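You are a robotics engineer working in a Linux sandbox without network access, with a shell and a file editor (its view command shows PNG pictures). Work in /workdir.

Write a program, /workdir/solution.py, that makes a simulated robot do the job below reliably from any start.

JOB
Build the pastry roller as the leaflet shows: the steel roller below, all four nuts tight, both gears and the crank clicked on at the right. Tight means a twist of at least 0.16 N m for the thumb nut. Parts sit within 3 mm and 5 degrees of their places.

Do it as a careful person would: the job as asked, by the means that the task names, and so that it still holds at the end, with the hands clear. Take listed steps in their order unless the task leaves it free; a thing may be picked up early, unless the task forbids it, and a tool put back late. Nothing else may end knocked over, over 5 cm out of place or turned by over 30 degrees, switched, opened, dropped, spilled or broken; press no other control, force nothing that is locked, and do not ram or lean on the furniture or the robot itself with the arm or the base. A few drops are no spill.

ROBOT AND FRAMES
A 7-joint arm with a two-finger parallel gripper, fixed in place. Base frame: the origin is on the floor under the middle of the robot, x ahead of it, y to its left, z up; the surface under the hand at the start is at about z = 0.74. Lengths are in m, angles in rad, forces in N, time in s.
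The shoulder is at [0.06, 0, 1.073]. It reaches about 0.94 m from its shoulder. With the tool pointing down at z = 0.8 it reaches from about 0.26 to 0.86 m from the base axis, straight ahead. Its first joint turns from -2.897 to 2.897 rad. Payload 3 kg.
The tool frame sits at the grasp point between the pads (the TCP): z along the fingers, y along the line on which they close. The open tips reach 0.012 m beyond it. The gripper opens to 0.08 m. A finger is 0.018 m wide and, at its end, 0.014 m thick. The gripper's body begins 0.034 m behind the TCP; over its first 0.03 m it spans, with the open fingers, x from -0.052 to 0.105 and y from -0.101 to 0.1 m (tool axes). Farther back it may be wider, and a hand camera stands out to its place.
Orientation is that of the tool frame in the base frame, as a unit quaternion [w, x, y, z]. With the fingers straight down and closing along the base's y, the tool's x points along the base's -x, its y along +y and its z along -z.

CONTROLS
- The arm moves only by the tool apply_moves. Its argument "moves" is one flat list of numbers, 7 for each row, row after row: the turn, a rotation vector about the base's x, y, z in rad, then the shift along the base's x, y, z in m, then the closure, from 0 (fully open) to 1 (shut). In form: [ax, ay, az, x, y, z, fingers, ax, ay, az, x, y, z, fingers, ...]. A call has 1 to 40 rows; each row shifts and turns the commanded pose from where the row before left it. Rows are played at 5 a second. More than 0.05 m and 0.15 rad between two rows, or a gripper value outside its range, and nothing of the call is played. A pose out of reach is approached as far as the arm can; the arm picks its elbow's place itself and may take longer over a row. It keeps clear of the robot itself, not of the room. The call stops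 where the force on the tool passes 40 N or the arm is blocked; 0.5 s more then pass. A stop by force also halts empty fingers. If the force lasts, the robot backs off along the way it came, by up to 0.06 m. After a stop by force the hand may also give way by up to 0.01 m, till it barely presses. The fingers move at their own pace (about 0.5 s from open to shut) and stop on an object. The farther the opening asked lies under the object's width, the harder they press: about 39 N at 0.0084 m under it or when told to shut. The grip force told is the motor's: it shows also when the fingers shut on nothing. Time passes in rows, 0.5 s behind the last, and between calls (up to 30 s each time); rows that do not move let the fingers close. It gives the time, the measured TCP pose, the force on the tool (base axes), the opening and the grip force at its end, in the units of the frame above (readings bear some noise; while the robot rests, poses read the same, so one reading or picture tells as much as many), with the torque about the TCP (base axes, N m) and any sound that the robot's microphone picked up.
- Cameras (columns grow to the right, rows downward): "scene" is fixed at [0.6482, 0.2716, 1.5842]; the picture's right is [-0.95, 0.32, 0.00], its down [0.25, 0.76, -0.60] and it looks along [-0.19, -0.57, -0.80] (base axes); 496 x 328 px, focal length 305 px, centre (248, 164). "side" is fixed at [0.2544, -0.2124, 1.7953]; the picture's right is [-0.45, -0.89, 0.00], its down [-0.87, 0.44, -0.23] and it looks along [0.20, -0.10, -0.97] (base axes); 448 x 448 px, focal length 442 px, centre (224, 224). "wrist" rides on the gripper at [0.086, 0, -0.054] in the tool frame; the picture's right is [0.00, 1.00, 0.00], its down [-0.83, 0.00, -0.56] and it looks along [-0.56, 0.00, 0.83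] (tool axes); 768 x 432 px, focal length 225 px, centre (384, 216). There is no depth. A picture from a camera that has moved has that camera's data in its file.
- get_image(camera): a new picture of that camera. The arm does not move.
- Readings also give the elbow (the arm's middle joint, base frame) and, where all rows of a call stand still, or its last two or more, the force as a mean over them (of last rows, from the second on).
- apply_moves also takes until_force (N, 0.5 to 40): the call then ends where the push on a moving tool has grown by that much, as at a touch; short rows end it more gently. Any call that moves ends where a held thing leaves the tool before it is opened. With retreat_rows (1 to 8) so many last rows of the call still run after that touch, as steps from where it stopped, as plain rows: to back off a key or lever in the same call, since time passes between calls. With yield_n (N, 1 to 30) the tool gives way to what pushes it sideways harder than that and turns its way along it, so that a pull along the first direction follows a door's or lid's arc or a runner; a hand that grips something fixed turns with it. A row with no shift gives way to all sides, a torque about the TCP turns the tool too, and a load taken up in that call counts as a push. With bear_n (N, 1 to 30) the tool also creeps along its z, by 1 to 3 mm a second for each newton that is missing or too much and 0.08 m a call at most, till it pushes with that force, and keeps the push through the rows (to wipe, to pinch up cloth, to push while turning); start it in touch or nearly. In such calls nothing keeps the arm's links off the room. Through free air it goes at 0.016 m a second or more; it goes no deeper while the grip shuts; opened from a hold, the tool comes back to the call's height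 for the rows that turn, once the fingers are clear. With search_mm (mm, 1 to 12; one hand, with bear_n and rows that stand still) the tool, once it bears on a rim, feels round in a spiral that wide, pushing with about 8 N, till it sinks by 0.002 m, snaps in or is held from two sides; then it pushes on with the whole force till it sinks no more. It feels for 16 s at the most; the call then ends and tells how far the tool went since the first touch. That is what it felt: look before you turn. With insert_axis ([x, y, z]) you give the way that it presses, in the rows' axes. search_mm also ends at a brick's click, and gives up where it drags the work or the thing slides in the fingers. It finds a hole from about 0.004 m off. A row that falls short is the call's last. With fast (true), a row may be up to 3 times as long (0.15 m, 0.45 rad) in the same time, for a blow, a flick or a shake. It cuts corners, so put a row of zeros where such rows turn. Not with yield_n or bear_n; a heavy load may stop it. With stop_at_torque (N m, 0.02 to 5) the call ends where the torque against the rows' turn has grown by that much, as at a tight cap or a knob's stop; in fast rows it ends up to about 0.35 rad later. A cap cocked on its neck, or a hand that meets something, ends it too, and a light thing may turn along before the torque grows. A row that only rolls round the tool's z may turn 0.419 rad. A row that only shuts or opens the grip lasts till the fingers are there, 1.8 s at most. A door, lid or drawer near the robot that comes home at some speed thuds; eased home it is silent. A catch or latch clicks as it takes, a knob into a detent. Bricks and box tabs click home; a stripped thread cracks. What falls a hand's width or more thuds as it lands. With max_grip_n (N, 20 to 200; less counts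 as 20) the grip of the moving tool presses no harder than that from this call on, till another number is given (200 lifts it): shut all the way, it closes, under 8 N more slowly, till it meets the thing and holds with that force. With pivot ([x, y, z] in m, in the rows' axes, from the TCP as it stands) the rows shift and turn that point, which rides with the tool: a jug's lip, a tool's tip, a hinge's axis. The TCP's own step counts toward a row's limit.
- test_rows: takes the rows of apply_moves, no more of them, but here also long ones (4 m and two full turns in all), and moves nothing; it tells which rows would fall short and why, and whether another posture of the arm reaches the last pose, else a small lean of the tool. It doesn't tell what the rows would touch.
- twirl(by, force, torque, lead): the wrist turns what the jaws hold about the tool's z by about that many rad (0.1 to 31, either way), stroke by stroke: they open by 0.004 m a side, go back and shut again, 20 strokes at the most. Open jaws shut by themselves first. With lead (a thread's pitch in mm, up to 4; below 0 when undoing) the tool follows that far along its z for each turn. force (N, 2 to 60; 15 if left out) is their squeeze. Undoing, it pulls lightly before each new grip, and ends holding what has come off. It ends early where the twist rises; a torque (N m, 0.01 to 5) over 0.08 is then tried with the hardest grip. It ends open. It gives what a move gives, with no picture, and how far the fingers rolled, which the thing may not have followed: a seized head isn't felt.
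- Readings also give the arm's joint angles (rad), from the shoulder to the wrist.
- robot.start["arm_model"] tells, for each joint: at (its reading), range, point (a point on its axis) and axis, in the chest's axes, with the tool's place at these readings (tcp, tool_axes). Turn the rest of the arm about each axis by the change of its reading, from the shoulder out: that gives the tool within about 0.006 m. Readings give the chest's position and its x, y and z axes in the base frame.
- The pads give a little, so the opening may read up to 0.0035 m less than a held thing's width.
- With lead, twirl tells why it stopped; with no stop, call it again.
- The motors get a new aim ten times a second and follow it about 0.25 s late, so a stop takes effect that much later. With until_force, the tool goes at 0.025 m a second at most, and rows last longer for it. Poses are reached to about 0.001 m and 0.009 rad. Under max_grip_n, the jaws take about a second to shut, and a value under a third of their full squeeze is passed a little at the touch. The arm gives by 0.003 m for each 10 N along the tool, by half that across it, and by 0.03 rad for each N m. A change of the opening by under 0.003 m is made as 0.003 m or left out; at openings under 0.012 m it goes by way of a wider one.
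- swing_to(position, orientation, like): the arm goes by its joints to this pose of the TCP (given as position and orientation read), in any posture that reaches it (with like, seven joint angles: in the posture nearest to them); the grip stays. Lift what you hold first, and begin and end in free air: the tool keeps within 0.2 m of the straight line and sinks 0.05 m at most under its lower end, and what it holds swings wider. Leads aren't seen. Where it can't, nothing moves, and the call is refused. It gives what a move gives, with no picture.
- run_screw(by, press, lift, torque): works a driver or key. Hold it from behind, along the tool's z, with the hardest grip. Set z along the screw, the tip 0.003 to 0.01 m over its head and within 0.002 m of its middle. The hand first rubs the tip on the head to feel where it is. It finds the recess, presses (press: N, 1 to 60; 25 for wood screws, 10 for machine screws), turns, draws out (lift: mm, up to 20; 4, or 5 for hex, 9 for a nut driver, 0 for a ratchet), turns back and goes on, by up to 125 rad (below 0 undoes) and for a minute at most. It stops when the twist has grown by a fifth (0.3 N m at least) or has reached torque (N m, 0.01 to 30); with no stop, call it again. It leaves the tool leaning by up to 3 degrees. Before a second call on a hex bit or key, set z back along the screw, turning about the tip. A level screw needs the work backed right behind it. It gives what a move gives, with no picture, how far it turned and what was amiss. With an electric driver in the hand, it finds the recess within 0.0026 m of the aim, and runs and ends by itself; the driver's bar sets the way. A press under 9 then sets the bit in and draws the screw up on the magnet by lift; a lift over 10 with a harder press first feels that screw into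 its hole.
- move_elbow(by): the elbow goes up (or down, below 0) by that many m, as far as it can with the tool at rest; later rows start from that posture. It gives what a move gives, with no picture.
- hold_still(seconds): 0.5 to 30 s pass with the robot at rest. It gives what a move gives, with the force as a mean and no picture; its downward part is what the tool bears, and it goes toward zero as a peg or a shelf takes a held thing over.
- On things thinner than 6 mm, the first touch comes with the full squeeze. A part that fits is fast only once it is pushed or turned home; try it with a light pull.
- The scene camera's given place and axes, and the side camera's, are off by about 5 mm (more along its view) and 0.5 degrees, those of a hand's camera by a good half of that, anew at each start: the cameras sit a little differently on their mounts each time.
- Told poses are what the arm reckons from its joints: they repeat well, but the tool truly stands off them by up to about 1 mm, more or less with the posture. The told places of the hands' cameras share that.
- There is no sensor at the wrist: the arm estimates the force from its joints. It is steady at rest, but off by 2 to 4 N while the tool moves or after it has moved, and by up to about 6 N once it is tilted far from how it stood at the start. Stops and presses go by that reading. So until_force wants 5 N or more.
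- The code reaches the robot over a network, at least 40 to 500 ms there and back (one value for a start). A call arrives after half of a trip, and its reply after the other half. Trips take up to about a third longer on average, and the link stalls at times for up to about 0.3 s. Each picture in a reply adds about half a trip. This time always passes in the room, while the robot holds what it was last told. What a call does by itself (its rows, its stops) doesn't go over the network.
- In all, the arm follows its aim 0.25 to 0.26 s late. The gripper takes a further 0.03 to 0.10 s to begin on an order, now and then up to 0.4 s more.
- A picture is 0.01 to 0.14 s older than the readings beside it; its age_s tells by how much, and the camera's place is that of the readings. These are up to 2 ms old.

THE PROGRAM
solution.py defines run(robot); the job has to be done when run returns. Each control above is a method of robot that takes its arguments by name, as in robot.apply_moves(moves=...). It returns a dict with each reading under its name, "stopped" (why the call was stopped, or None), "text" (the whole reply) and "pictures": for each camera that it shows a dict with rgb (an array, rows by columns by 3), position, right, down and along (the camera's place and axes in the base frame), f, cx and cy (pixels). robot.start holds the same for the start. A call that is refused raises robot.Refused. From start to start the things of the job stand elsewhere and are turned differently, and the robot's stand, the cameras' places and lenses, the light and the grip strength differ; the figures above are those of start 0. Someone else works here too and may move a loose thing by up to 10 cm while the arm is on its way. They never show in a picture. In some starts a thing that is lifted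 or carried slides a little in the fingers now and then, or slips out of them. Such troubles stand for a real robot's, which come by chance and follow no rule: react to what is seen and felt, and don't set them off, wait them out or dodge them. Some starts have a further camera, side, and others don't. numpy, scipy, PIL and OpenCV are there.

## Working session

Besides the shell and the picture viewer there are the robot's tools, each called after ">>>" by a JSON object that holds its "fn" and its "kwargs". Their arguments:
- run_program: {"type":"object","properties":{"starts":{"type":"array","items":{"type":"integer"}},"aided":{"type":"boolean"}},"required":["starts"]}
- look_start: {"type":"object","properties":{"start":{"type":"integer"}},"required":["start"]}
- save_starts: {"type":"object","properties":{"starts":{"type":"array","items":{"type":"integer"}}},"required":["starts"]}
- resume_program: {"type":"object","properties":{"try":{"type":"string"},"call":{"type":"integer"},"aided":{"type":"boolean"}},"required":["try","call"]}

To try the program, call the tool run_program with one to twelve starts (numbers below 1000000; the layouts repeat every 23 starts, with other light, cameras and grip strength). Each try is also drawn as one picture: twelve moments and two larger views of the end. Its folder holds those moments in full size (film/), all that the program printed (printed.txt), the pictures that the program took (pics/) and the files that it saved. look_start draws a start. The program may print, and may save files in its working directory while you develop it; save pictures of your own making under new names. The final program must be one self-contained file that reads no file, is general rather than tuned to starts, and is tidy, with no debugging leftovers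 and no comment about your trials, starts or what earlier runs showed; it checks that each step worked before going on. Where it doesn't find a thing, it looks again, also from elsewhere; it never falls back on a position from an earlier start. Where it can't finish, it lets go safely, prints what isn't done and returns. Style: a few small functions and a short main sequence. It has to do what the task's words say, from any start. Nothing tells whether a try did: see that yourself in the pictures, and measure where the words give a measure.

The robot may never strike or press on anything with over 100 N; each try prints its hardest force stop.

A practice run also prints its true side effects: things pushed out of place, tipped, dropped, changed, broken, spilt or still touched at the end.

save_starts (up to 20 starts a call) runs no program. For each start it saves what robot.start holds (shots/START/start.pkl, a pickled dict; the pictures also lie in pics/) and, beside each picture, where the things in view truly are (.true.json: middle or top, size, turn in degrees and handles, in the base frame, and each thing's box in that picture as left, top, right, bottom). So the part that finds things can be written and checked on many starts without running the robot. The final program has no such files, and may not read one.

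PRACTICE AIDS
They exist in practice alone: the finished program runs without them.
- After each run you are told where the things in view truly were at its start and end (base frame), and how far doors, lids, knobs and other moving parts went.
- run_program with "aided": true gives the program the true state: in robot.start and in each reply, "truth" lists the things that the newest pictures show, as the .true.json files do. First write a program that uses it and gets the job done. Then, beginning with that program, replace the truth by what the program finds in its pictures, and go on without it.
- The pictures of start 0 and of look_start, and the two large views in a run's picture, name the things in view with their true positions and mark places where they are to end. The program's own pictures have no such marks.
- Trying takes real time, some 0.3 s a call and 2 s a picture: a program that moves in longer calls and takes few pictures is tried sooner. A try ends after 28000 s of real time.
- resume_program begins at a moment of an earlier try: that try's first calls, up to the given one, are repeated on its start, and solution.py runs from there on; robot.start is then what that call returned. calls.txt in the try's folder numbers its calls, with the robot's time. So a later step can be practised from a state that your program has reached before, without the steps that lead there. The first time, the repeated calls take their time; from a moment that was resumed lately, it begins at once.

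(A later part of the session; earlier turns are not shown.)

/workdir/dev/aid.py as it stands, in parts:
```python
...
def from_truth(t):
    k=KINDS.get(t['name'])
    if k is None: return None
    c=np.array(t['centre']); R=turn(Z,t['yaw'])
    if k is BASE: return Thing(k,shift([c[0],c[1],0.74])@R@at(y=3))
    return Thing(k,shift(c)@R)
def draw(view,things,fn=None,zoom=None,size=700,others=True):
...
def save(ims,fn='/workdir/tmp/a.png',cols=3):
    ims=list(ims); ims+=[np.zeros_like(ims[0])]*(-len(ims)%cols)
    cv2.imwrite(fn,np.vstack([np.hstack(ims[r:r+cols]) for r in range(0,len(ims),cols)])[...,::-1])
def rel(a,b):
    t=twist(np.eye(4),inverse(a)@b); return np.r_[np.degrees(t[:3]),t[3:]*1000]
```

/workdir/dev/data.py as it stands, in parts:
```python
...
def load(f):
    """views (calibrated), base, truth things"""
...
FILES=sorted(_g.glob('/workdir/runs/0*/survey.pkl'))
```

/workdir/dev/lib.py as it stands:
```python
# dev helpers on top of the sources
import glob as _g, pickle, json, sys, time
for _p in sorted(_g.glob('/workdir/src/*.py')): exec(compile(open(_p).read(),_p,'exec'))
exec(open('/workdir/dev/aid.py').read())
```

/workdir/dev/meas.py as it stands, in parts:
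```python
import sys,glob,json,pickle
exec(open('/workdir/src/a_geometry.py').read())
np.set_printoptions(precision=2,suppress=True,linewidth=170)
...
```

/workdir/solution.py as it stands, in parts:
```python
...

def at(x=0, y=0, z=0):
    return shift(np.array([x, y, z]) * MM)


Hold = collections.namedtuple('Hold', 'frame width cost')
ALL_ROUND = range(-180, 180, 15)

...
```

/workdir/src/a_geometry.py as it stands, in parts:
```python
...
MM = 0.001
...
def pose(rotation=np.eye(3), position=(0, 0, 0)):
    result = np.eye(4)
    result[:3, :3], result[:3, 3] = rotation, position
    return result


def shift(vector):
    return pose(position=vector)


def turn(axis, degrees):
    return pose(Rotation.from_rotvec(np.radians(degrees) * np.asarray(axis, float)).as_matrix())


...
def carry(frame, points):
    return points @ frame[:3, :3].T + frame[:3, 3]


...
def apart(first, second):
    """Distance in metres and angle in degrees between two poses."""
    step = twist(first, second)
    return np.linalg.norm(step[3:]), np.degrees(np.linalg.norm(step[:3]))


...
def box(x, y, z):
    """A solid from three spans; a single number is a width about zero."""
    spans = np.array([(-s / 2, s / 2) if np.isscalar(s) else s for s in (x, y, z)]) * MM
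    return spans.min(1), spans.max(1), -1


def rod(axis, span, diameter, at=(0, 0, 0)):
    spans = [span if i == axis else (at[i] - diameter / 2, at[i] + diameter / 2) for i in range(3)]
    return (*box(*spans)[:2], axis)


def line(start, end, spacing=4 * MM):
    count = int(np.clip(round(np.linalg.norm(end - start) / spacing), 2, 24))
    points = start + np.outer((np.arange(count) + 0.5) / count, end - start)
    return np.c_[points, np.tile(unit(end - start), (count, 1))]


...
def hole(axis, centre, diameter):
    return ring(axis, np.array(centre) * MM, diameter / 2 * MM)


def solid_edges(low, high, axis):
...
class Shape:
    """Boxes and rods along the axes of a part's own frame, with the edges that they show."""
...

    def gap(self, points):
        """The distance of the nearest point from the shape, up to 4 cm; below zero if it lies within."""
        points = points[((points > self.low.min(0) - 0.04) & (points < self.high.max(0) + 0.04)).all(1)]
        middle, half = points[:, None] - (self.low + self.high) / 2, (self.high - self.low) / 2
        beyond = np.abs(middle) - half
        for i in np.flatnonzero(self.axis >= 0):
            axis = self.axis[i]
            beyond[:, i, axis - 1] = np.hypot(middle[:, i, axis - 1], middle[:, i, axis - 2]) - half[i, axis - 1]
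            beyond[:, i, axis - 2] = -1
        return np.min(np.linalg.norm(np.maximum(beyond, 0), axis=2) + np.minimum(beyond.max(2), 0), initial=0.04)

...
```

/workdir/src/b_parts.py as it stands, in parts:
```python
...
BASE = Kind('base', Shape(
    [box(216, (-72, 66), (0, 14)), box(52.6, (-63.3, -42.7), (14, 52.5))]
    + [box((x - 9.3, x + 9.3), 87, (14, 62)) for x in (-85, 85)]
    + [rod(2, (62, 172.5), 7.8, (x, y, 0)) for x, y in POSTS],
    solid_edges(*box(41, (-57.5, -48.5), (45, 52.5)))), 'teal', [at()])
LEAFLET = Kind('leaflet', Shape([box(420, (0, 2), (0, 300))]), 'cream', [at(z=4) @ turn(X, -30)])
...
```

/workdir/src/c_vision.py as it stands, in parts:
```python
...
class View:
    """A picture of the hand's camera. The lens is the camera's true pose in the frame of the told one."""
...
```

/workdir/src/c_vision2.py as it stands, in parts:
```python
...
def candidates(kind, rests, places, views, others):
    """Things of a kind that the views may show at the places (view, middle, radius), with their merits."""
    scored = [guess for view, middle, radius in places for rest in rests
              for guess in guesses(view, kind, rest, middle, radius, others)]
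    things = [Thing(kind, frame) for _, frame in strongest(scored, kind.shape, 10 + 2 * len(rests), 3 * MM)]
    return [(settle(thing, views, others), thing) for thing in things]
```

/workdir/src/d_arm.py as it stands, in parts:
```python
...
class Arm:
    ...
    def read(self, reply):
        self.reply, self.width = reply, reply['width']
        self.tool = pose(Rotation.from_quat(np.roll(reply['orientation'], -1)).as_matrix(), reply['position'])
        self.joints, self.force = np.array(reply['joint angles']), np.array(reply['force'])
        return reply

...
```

View /workdir/tmp/a.png

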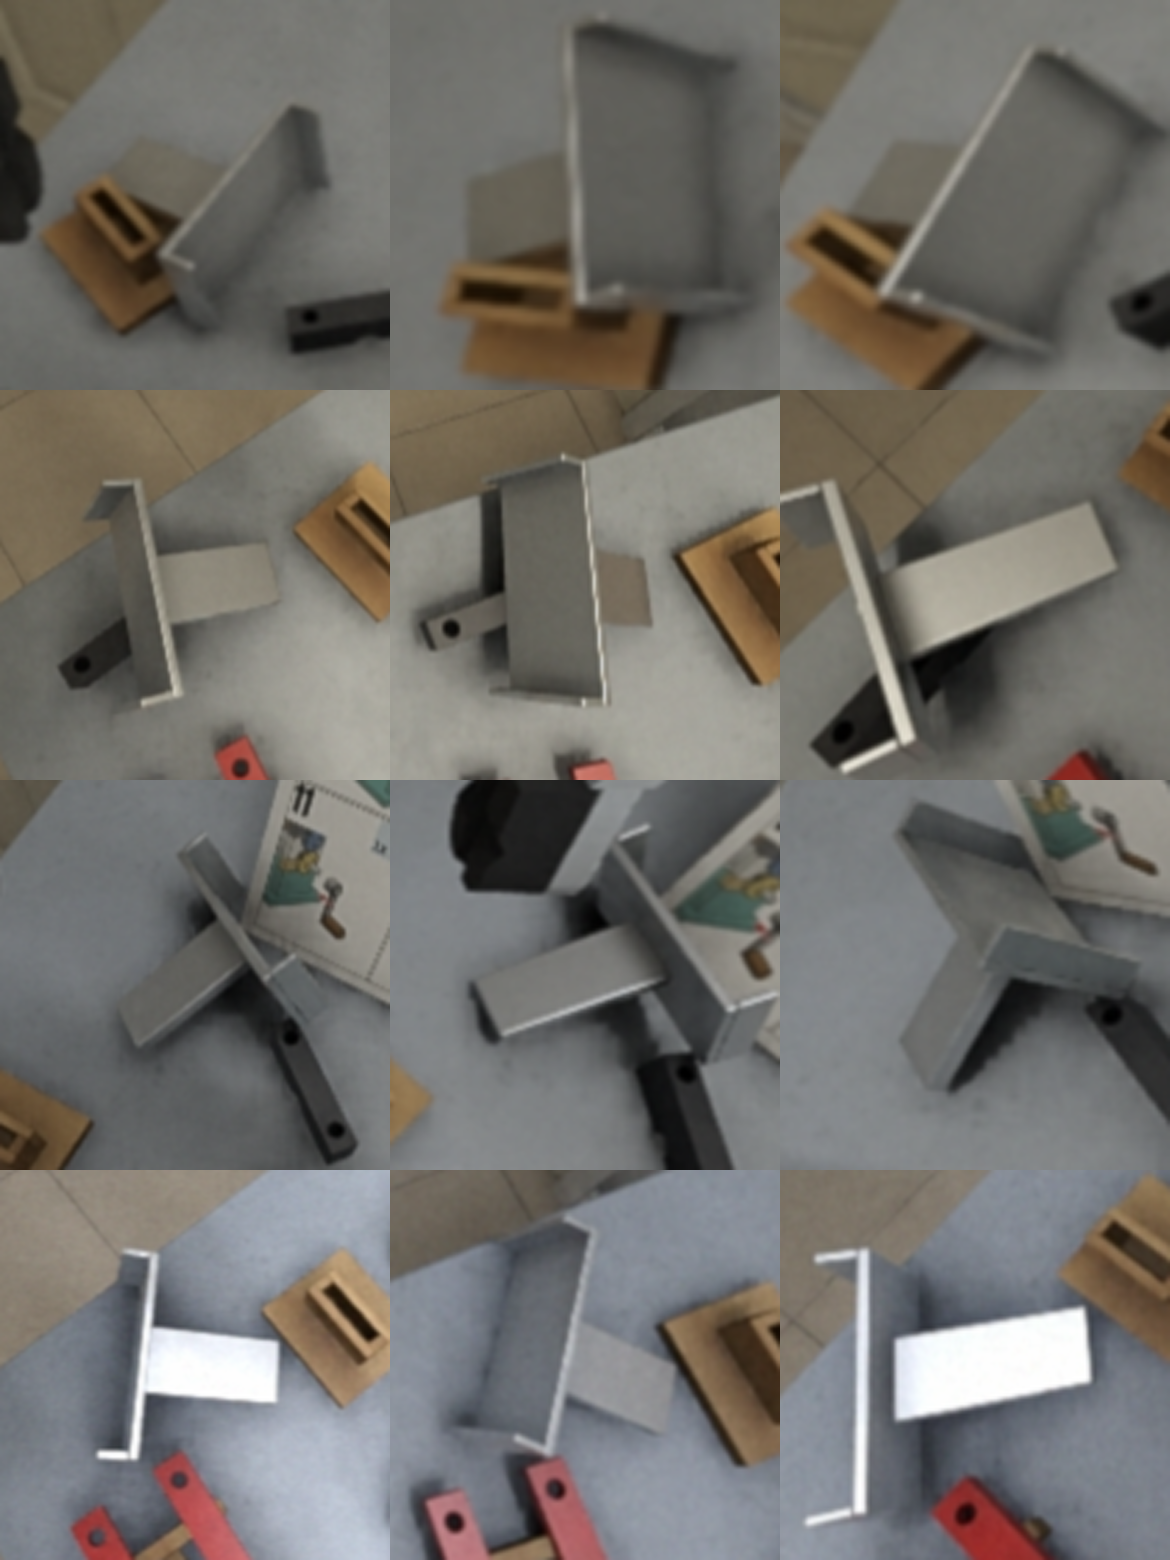

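```bash
cd /workdir
python3 - <<'EOF'
import json,glob
print({tuple(t['foot_top_z']) for f in glob.glob('/workdir/shots/*/pics/*.true.json') for t in json.load(open(f))['things'] if t['name']=='roller base'})
EOF
cat > tmp/t11.py <<'EOF'
exec(open('/workdir/dev/data.py').read())
ims=[]
for f in FILES:
    S=pickle.load(open(f,'rb')); s=int(f.split('start')[1].split('/')[0])
    views=[View(p,w,np.eye(4)) for p,w,t in S[:3]]
    st=pickle.load(open(f'shots/{s}/start.pkl','rb')); scene=View(st['pictures']['scene'],0,np.eye(4))
    tb=[from_truth(x) for x in S[0][2] if x['name']=='roller base'][0]; B=tb.frame[:3,3]
    t0=time.time()
    c=sorted(candidates(BASE,BASE.rests,[(scene,np.array([0.06,0,0.74]),0.9)],[scene],[]),key=score,reverse=True)
    c2=sorted(candidates(BASE,BASE.rests,[(views[0],B,0.25)],views,[]),key=score,reverse=True)
    print(s,[(round(float(m),2),*np.round(apart(t.frame,tb.frame),2).tolist()) for m,t in c[:2]],[(round(float(m),2),*np.round(apart(t.frame,tb.frame),2).tolist()) for m,t in c2[:2]],end=' ')
    c=sorted(candidates(LEAFLET,LEAFLET.rests,[(scene,B,0.55),(views[0],B,0.55)],[scene]+views,[tb]),key=score,reverse=True)
    print([round(float(m),2) for m,t in c[:4]],rel(tb.frame,c[0][1].frame@turn(X,30)).round(0)[2:],round(time.time()-t0,1))
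    ims.append(draw(views[0],[c[0][1]],size=300)); ims.append(draw(scene,[c[0][1]],size=300))
save(ims,cols=5)
EOF
python3 tmp/t11.py | cut -c1-200
```

```text
{(0.74, 0.913)}
0 [(0.9, 0.01, 0.38), (0.76, 0.01, 179.64)] [(0.76, 0.0, 0.4), (0.6, 0.0, 179.7)] [0.78, 0.38, 0.3, 0.3] [ -3.  48. 103.   4.] 2.7
1 [(0.86, 0.01, 0.15), (0.86, 0.01, 0.15)] [(0.58, 0.01, 0.2), (0.41, 0.0, 179.46)] [0.92, 0.92, 0.44, 0.4] [  6. -40. 199.   4.] 2.9
10 [(0.91, 0.01, 0.83), (0.74, 0.01, 179.16)] [(0.65, 0.0, 0.46), (0.65, 0.0, 0.46)] [0.91, 0.51, 0.47, 0.45] [  2. -30. 202.   4.] 2.0
12 [(0.87, 0.01, 0.14), (0.87, 0.01, 0.15)] [(0.88, 0.0, 0.47), (0.65, 0.0, 179.55)] [0.83, 0.83, 0.72, 0.43] [-180.  -21. -216.    4.] 2.1
14 [(0.81, 0.02, 0.33), (0.8, 0.02, 0.35)] [(0.87, 0.0, 0.13), (0.67, 0.0, 179.97)] [0.76, 0.43, 0.43, 0.42] [  -3. -110.  165.    4.] 2.5
16 [(0.9, 0.01, 0.58), (0.75, 0.01, 179.35)] [(0.85, 0.0, 0.29), (0.67, 0.0, 179.83)] [0.72, 0.47, 0.27, 0.26] [ -0.  55. 221.   4.] 2.5
2 [(0.66, 0.01, 0.25), (0.59, 0.02, 179.8)] [(0.84, 0.0, 0.46), (0.84, 0.0, 0.46)] [0.78, 0.2, 0.2, 0.19] [  4.  76. 170.   4.] 2.6
4 [(0.93, 0.01, 0.13), (0.93, 0.01, 0.13)] [(0.67, 0.0, 0.34), (0.51, 0.0, 179.95)] [0.85, 0.85, 0.56, 0.53] [  93. -147.  -28.    4.] 2.1
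5 [(0.87, 0.0, 0.1), (0.73, 0.0, 179.91)] [(0.76, 0.0, 0.4), (0.58, 0.0, 179.56)] [0.88, 0.61, 0.45, 0.45] [  -5. -162.  169.    4.] 2.4
9 [(0.83, 0.01, 0.24), (0.73, 0.01, 179.77)] [(0.79, 0.0, 0.79), (0.64, 0.0, 179.15)] [0.89, 0.37, 0.35, 0.25] [-177.  -77. -196.    4.] 2.5
```

View /workdir/tmp/a.png

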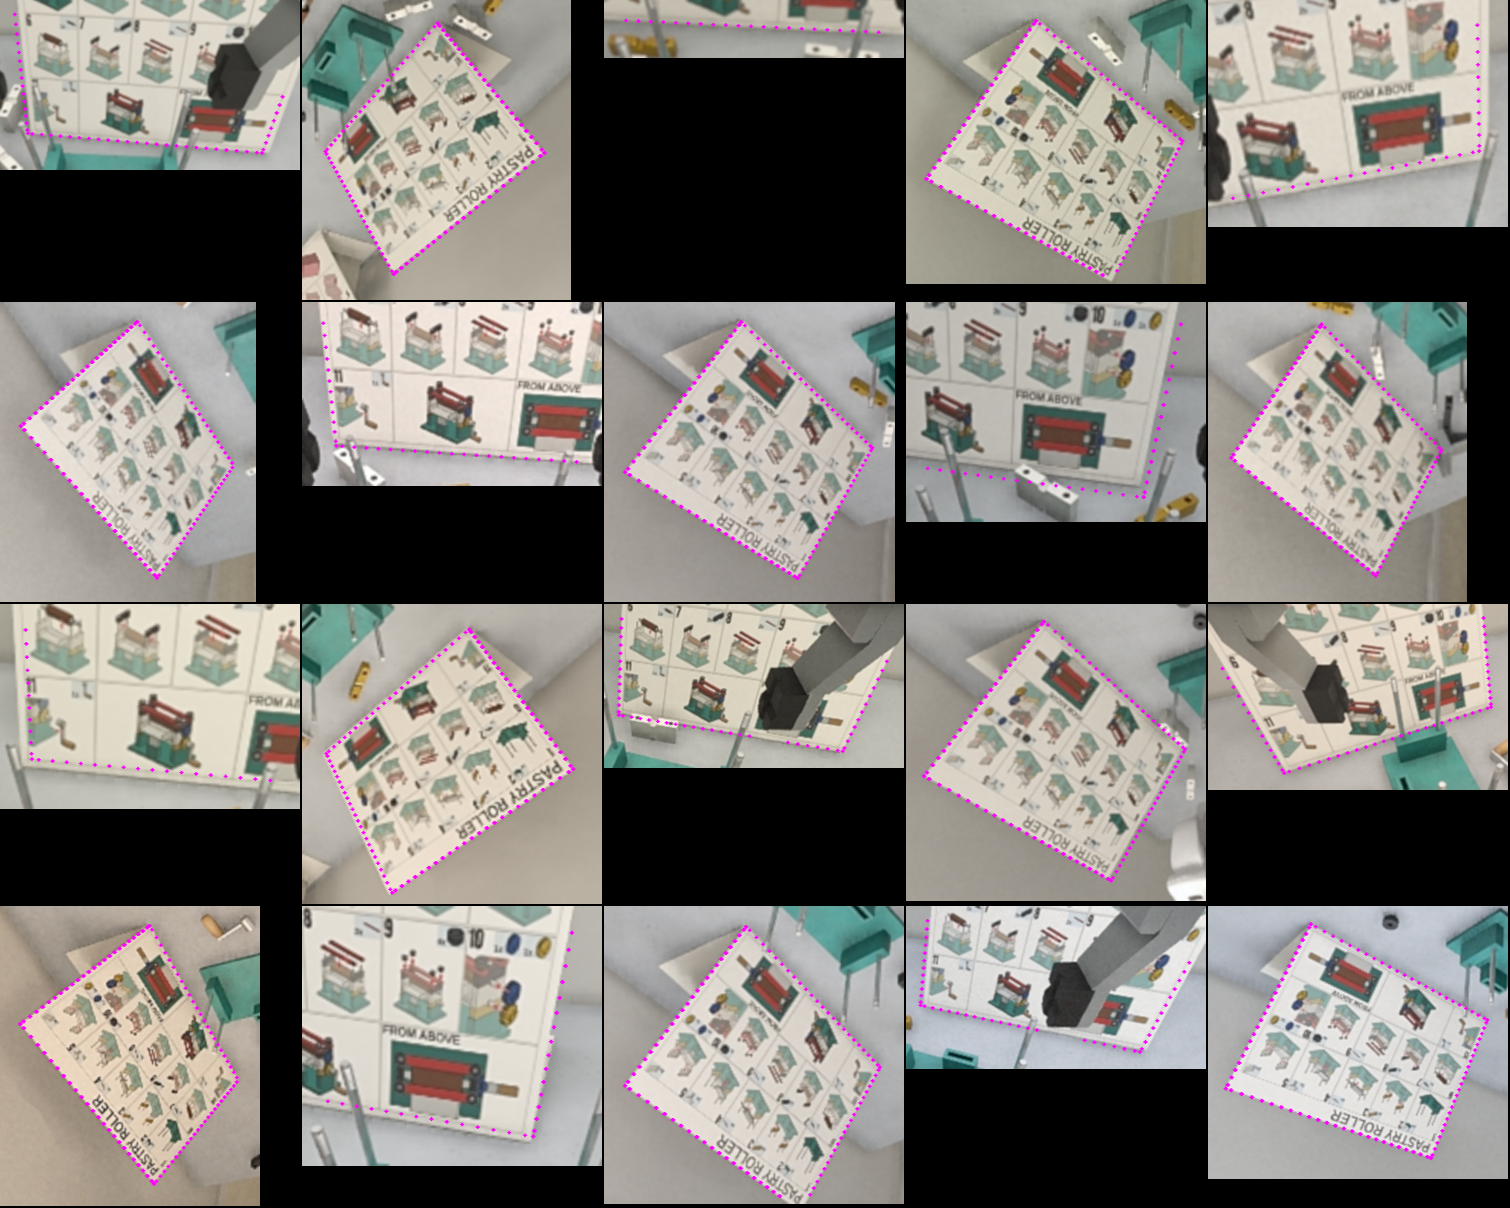

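```bash
cd /workdir; cat > src/b_parts.py <<'EOF'


# ---------------------------------------------------------------- the parts (sizes in mm)

POSTS = [(x, y) for x in (-85, 85) for y in (-30, 30)]
POST_TOP = 173 * MM
UPRIGHT, HALF_TURN, UPSIDE_DOWN = np.eye(4), turn(Z, 180), turn(X, 180)
ALL_ROUND = range(-180, 180, 15)
Hold = collections.namedtuple('Hold', 'frame width cost')


def holds(centre, width, closing, approach, tilts=ALL_ROUND, cost=0.0):
    """Tool poses in a part's frame about one closing line, with the hand either way round."""
    ways = [(side * closing, turn(closing, tilt)[:3, :3] @ approach) for tilt in tilts for side in (1, -1)]
    return [Hold(at(*centre) @ pose(np.array([np.cross(y, z), y, z]).T), width * MM, cost) for y, z in ways]


class Kind:
    """A sort of part, with its shape, its paint, its symmetries (twins, or an axle) and its holds.

    Rests are its poses as it comes with the kit. It can also lie on the bare table, or lean on something.
    """

    def __init__(self, name, shape, paint, rests, lies=(), leans=(), twins=(), axle=None, holds=(), light=False):
        self.name, self.shape, self.paint, self.axle, self.holds, self.light = name, shape, paint, axle, holds, light
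        self.twins = np.array([UPRIGHT, *twins] if axle is None else [turn(axle, angle) for angle in ALL_ROUND])
        self.rests, self.lies = rests, [shape.lying(rotation) for rotation in lies]
        self.postures = rests + [frame for frame in self.lies + [shape.lying(rotation) for rotation in leans]
                                 if not any(np.allclose(frame, rest, atol=MM) for rest in rests)]

    def alike(self, first, second):
        """Whether the part looks the same when turned as in either pose."""
        return np.abs((first @ self.twins - second)[:, :3, :3]).max((1, 2)).min() < 0.01


def block(name, height, paint, grooves):
    top = height / 2
    marks = [hole(2, (0, y, z), 9.2) for y in (-30, 30) for z in (-top, top)]
    for side in grooves:
        marks += [line(np.array([-8, y, side * top]) * MM, np.array([8, y, side * top]) * MM) for y in (-6.3, 6.3)]
        arcs = np.vstack([hole(0, (x, 0, side * top), 12.6) for x in (-8, 8)])
        marks.append(arcs[np.abs(arcs[:, 2]) < top * MM])
    shape = Shape([box(16, 84, height)], marks)
    for side in grooves:
        points, along_y = shape.edges[:, :3] / MM, np.abs(shape.edges[:, 4]) > 0.999
        shape.edges = shape.edges[~(along_y & (np.abs(points[:, 1]) < 6.3) & (side * points[:, 2] > top - 0.1))]
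    grips = [hold for y in (0, 15, 33) for z in (top - 5, 5 - top) for hold in holds((0, y, z), 16, X, -Z, cost=y / 30)]
    grips += [hold for y in (15, 33) for x in (-8, 8) for hold in holds((x, y, 0), height, Z, -X, cost=1.5)]
    flips = [UPSIDE_DOWN, turn(Y, 180)] if len(grooves) == 2 else []
    lies = [UPRIGHT, turn(Y, 90), turn(X, 90)] + [UPSIDE_DOWN] * (not flips)
    return Kind(name, shape, paint, [at(z=top)], lies, twins=[HALF_TURN] + flips, holds=grips, light=True)


def roller(name, reach, paint):
    shape = Shape([rod(0, 120, 40), rod(0, (60, 76), 18), rod(0, (-76, -60), 18), rod(0, (76, 94), 12),
                   rod(0, (-96, -76), 12), rod(0, (94, reach), 10)])
    grips = [hold for x in (0, -15, 15) for hold in holds((x, 0, 0), 40, Y, -Z, range(-30, 31, 15), abs(x) / 15)]
    return Kind(name, shape, paint, [at(z=28)], [UPRIGHT], axle=X, holds=grips)


def gear(name, paint):
    shape = Shape([rod(0, 12, 42.5), rod(0, (6, 14), 22)], [hole(0, (x, 0, 0), 10.4) for x in (-6, 14)])
    grips = holds((9.5, 0, 3), 41, Y, -Z, range(45, 76, 5))
    grips += holds((-3, 0, 6), 41, Y, -Z, range(-60, -29, 5), 1) + holds((0, 0, 5), 41, Y, -Z, (-15, 0, 15), 1)
    return Kind(name, shape, paint, [at(z=28)], [UPRIGHT, turn(Y, -90), turn(Y, 90)], axle=X, holds=grips)


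def feed_table():
    shape = Shape([box(116, 54, (32, 36)), box(40, 8, (-52, 32)), box((-58, -54.5), 54, (36, 52)),
                   box((54.5, 58), 54, (36, 52))])
    grips = holds((0, 0, 39), 54, Y, -Z, range(-45, 46, 15))
    grips += [hold for y in (-18, 0, 18) for z in (50, 53)
              for hold in holds((56.2, y, z), 3.5, X, -Z, range(-90, 91, 15), z / 30)]
    grips += [hold for z in (-30, 0) for hold in holds((0, 0, z), 40, X, Z, range(-120, 121, 15), 2)]
    tipped = turn(X, 74.7)
    leans = [turn(X, pitch) @ turn(Z, roll) for pitch in (60, 75, 88) for roll in (-14, 0, 14)]
    return Kind('feed table', shape, 'steel', [at(z=52), at(z=62), shape.lying(tipped)], [tipped, UPSIDE_DOWN], leans,
                [HALF_TURN], holds=grips)


def cross_bar():
    shape = Shape([box(196, 20, 8)], [hole(2, (x, 0, z), 9.3) for x in (-85, 85) for z in (-4, 4)])
    grips = [hold for x in (0, -20, 20) for z in (5, 10)
             for hold in holds((x, 0, z), 20, Y, -Z, range(-45, 46, 15), abs(x) / 20 + z / 10)]
    return Kind('cross bar', shape, 'red', [at(z=16)], [UPRIGHT], twins=[HALF_TURN, UPSIDE_DOWN, turn(Y, 180)],
                holds=grips)


def thumb_nut():
    shape = Shape([rod(2, (-3.5, 8.5), 27.6), rod(2, (-8.5, -3.5), 18)], [hole(2, (0, 0, z), 8.6) for z in (-8.5, 8.5)])
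    grips = holds((0, 0, 5.5), 28, Y, -Z, (0,)) + holds((0, 0, 9), 28, Y, -Z, range(-50, 51, 10), 3)
    grips += holds((4, 0, -8), 28, Y, Z, range(-50, -29, 5), 3)
    return Kind('thumb nut', shape, 'black', [at(z=8.5)], [UPRIGHT, turn(Y, 90), UPSIDE_DOWN], axle=Z, holds=grips)


def crank():
    shape = Shape([rod(0, (21, 64), 22, (0, 0, -60)), rod(0, (0, 23), 22), box((15, 20), 13, (-66, -11))],
                  [hole(0, (0, 0, 0), 10)])
    sides = [turn(X, 90), turn(X, -90)]
    grips = [hold for side in (1, -1) for hold in holds((38, 3 * side, -60), 22, Z, -side * Y, range(-45, 46, 15))]
    return Kind('crank', shape, 'wood', [shape.lying(side) for side in sides], sides, holds=grips)


BASE = Kind('base', Shape(
    [box(216, (-72, 66), (0, 14)), box(52.6, (-63.3, -42.7), (14, 52.5))]
    + [box((x - 9.3, x + 9.3), 87, (14, 62)) for x in (-85, 85)]
    + [rod(2, (62, 172.5), 7.8, (x, y, 0)) for x, y in POSTS],
    solid_edges(*box(41, (-57.5, -48.5), (45, 52.5)))), 'teal', [UPRIGHT])
LEAFLET = Kind('leaflet', Shape([box(420, (0, 2), (0, 300))]), 'cream', [at(z=4) @ turn(X, -30)])
HOLDER = Kind('holder', Shape([box(80, 70, (0, 10)), box(53, 21, (10, 40))], solid_edges(*box(41, 9, (30, 40)))),
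              'wood', [UPRIGHT], twins=[HALF_TURN])
BOTTOM, DOUBLE = block('bottom bearing', 22, 'yellow', [1]), block('double bearing', 41.6, 'white', [1, -1])
COVER = block('bearing cover', 24, 'black', [-1])
STEEL, WOODEN = roller('steel roller', 137, 'steel'), roller('wooden roller', 113, 'brown')
YELLOW, BLUE = gear('yellow gear', 'yellow'), gear('blue gear', 'blue')
FEED, BAR, NUT, CRANK = feed_table(), cross_bar(), thumb_nut(), crank()

# The low wooden stands on which some parts come.
RACK, CRADLE, TRESTLE = (Kind('stand', Shape([box(x, y, (0, 6))]), 'wood', [UPRIGHT])
                         for x, y in ((144, 76), (54, 64), (130, 56)))
STANDS = {STEEL: RACK, WOODEN: RACK, YELLOW: CRADLE, BLUE: CRADLE, BAR: TRESTLE}

# A seat: the part's place on the base, the way in, how far before its place the part meets its guide,
# and how far before its place it may be let go to slide the rest.
Seat = collections.namedtuple('Seat', 'kind frame way entry slide')


def on_posts(kind, x, y, z):
    top, bottom = z * MM + kind.shape.high[:, 2].max(), z * MM + kind.shape.low[:, 2].min()
    return Seat(kind, at(x, y, z), -Z, POST_TOP - bottom, max(POST_TOP - top - 4 * MM, 0))


SEATS = [*(on_posts(BOTTOM, x, 0, 73) for x in (-85, 85)),
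         Seat(STEEL, at(z=84), -Z, 10 * MM, 0),
         Seat(FEED, at(0, -53, 66), -Z, 38.5 * MM, 22 * MM),
         *(on_posts(DOUBLE, x, 0, 104.7) for x in (-85, 85)),
         Seat(WOODEN, at(z=125.3), -Z, 10 * MM, 0),
         *(on_posts(COVER, x, 0, 137.3) for x in (-85, 85)),
         *(on_posts(BAR, 0, y, 153.5) for y in (30, -30)),
         *(on_posts(NUT, x, y, 166) for x, y in POSTS),
         Seat(BLUE, at(100, 0, 125.3), -X, 19 * MM, 0),
         Seat(YELLOW, at(100, 0, 84), -X, 43 * MM, 0),
         Seat(CRANK, at(114, 0, 84), -X, 23 * MM, 0)]
KIT = collections.Counter([seat.kind for seat in SEATS] + [HOLDER])
EOF
python3 - <<'EOF'
p='/workdir/src/a_geometry.py'; s=open(p).read()
s=s.replace('''def turn(axis, degrees):''','''def at(x=0, y=0, z=0):
    """A shift given in mm."""
    return shift(np.array([x, y, z]) * MM)


def turn(axis, degrees):''')
s=s.replace('''    def gap(self, points):''','''    def lying(self, rotation):
        """The pose in which the shape, turned so, touches the floor of its frame."""
        return shift(-carry(rotation, self.skin)[:, 2].min() * Z) @ rotation

    def gap(self, points):''')
open(p,'w').write(s)
EOF
cat > tmp/t11.py <<'EOF'
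exec(open('/workdir/dev/lib.py').read())
print(FEED.lies[0][2,3],[round(f[2,3]*1000,1) for f in FEED.postures],[len(k.postures) for k in KIT])
for s in range(int(sys.argv[1]),40,2):
    st=pickle.load(open(f'shots/{s}/start.pkl','rb')); scene=View(st['pictures']['scene'],0,np.eye(4))
    tb=[from_truth(x) for x in json.load(open(f'shots/{s}/pics/000_scene.true.json'))['things'] if x['name']=='roller base']
    if not tb: print(s,'no base truth'); continue
    tb=tb[0]; B=tb.frame[:3,3]
    c=sorted(candidates(BASE,BASE.rests,[(scene,np.array([0.06,0,0.74]),0.9)],[scene],[]),key=score,reverse=True)
    l=sorted(candidates(LEAFLET,LEAFLET.rests,[(scene,B,0.55)],[scene],[]),key=score,reverse=True)
    print(s,f'{c[0][0]:.2f} {apart(c[0][1].frame,tb.frame)[0]*1000:.0f} {apart(c[0][1].frame,tb.frame)[1]:.0f} L{l[0][0]:.2f}',rel(tb.frame,l[0][1].frame@turn(X,30)).round(0)[2:5],end=' | ')
EOF
export OMP_NUM_THREADS=1; python3 tmp/t11.py 0 > tmp/o1 & python3 tmp/t11.py 1 > tmp/o2; wait; cat tmp/o1; echo; tail -1 tmp/o2
```

```text
0.017599112699468622 [np.float64(52.0), np.float64(62.0), np.float64(17.6), np.float64(52.0), np.float64(33.6), np.float64(29.5), np.float64(33.6), np.float64(30.6), np.float64(17.8), np.float64(30.6), np.float64(39.1), np.float64(25.9), np.float64(39.1)] [4, 2, 13, 3, 2, 4, 2, 3, 4, 4, 2, 1]
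0 0.90 12 0 L0.97 [ -3.  46. 100.] | 2 0.66 12 0 L0.74 [  3.  78. 170.] | 4 0.93 5 0 L0.98 [  93. -147.  -27.] | 6 0.79 15 0 L0.97 [-24. -32. 197.] | 8 0.78 11 0 L1.00 [ 0. 78. 97.] | 10 0.91 7 1 L0.93 [  2. -30. 202.] | 12 0.87 13 0 L0.92 [-180.  -22. -216.] | 14 0.81 16 0 L0.97 [  -3. -109.  165.] | 16 0.90 11 1 L0.81 [ -2.  55. 219.] | 18 0.85 6 0 L0.96 [ 179.    0. -115.] | 20 0.93 3 0 L0.99 [ -1.  33. 147.] | 22 0.76 12 0 L0.91 [  1. -43. 153.] | 24 0.91 6 0 L0.94 [  6. -33. 196.] | 26 0.87 4 0 L0.98 [ 11.  -8. 203.] | 28 0.84 6 1 L0.98 [  -4. -166.  164.] | 30 0.91 14 0 L0.97 [-13.  -3. 158.] | 32 0.93 12 0 L0.76 [-177. -197. -239.] | 34 0.86 7 0 L0.74 [ -3. -28. 188.] | 36 0.87 4 0 L0.99 [  0. 104. 168.] | 38 0.88 5 0 L0.84 [   7. -120.  144.] | 
1 0.86 11 0 L0.95 [  6. -40. 200.] | 3 0.91 17 0 L0.99 [ 12.   5. 198.] | 5 0.87 4 0 L0.99 [  -5. -161.  169.] | 7 0.91 3 0 L0.88 [-11.   7. 179.] | 9 0.83 9 0 L0.99 [-178.  -78. -195.] | 11 0.92 12 1 L0.76 [ -4. -18. 190.] | 13 0.90 24 0 L0.96 [  0.  91. 201.] | 15 0.85 22 0 L0.91 [   5. -113.  175.] | 17 0.88 10 0 L0.82 [-19. -18. 165.] | 19 0.84 9 0 L0.99 [ -0.  27. 176.] | 21 0.87 11 0 L0.99 [  16. -118.  140.] | 23 0.91 7 0 L0.61 [-134.   75.  254.] | 25 0.92 14 0 L0.78 [  2.  83. 185.] | 27 0.88 14 0 L0.89 [  94. -168.  -39.] | 29 0.82 9 0 L0.99 [-23. -55. 194.] | 31 0.86 4 0 L0.94 [  1.  82. 113.] | 33 0.89 20 0 L0.78 [ -0. -16. 220.] | 35 0.82 17 0 L1.00 [ 180.   -9. -203.] | 37 0.88 7 0 L0.89 [  -3. -109.  182.] | 39 0.89 5 1 L0.99 [ -1.  47. 197.] | 
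```

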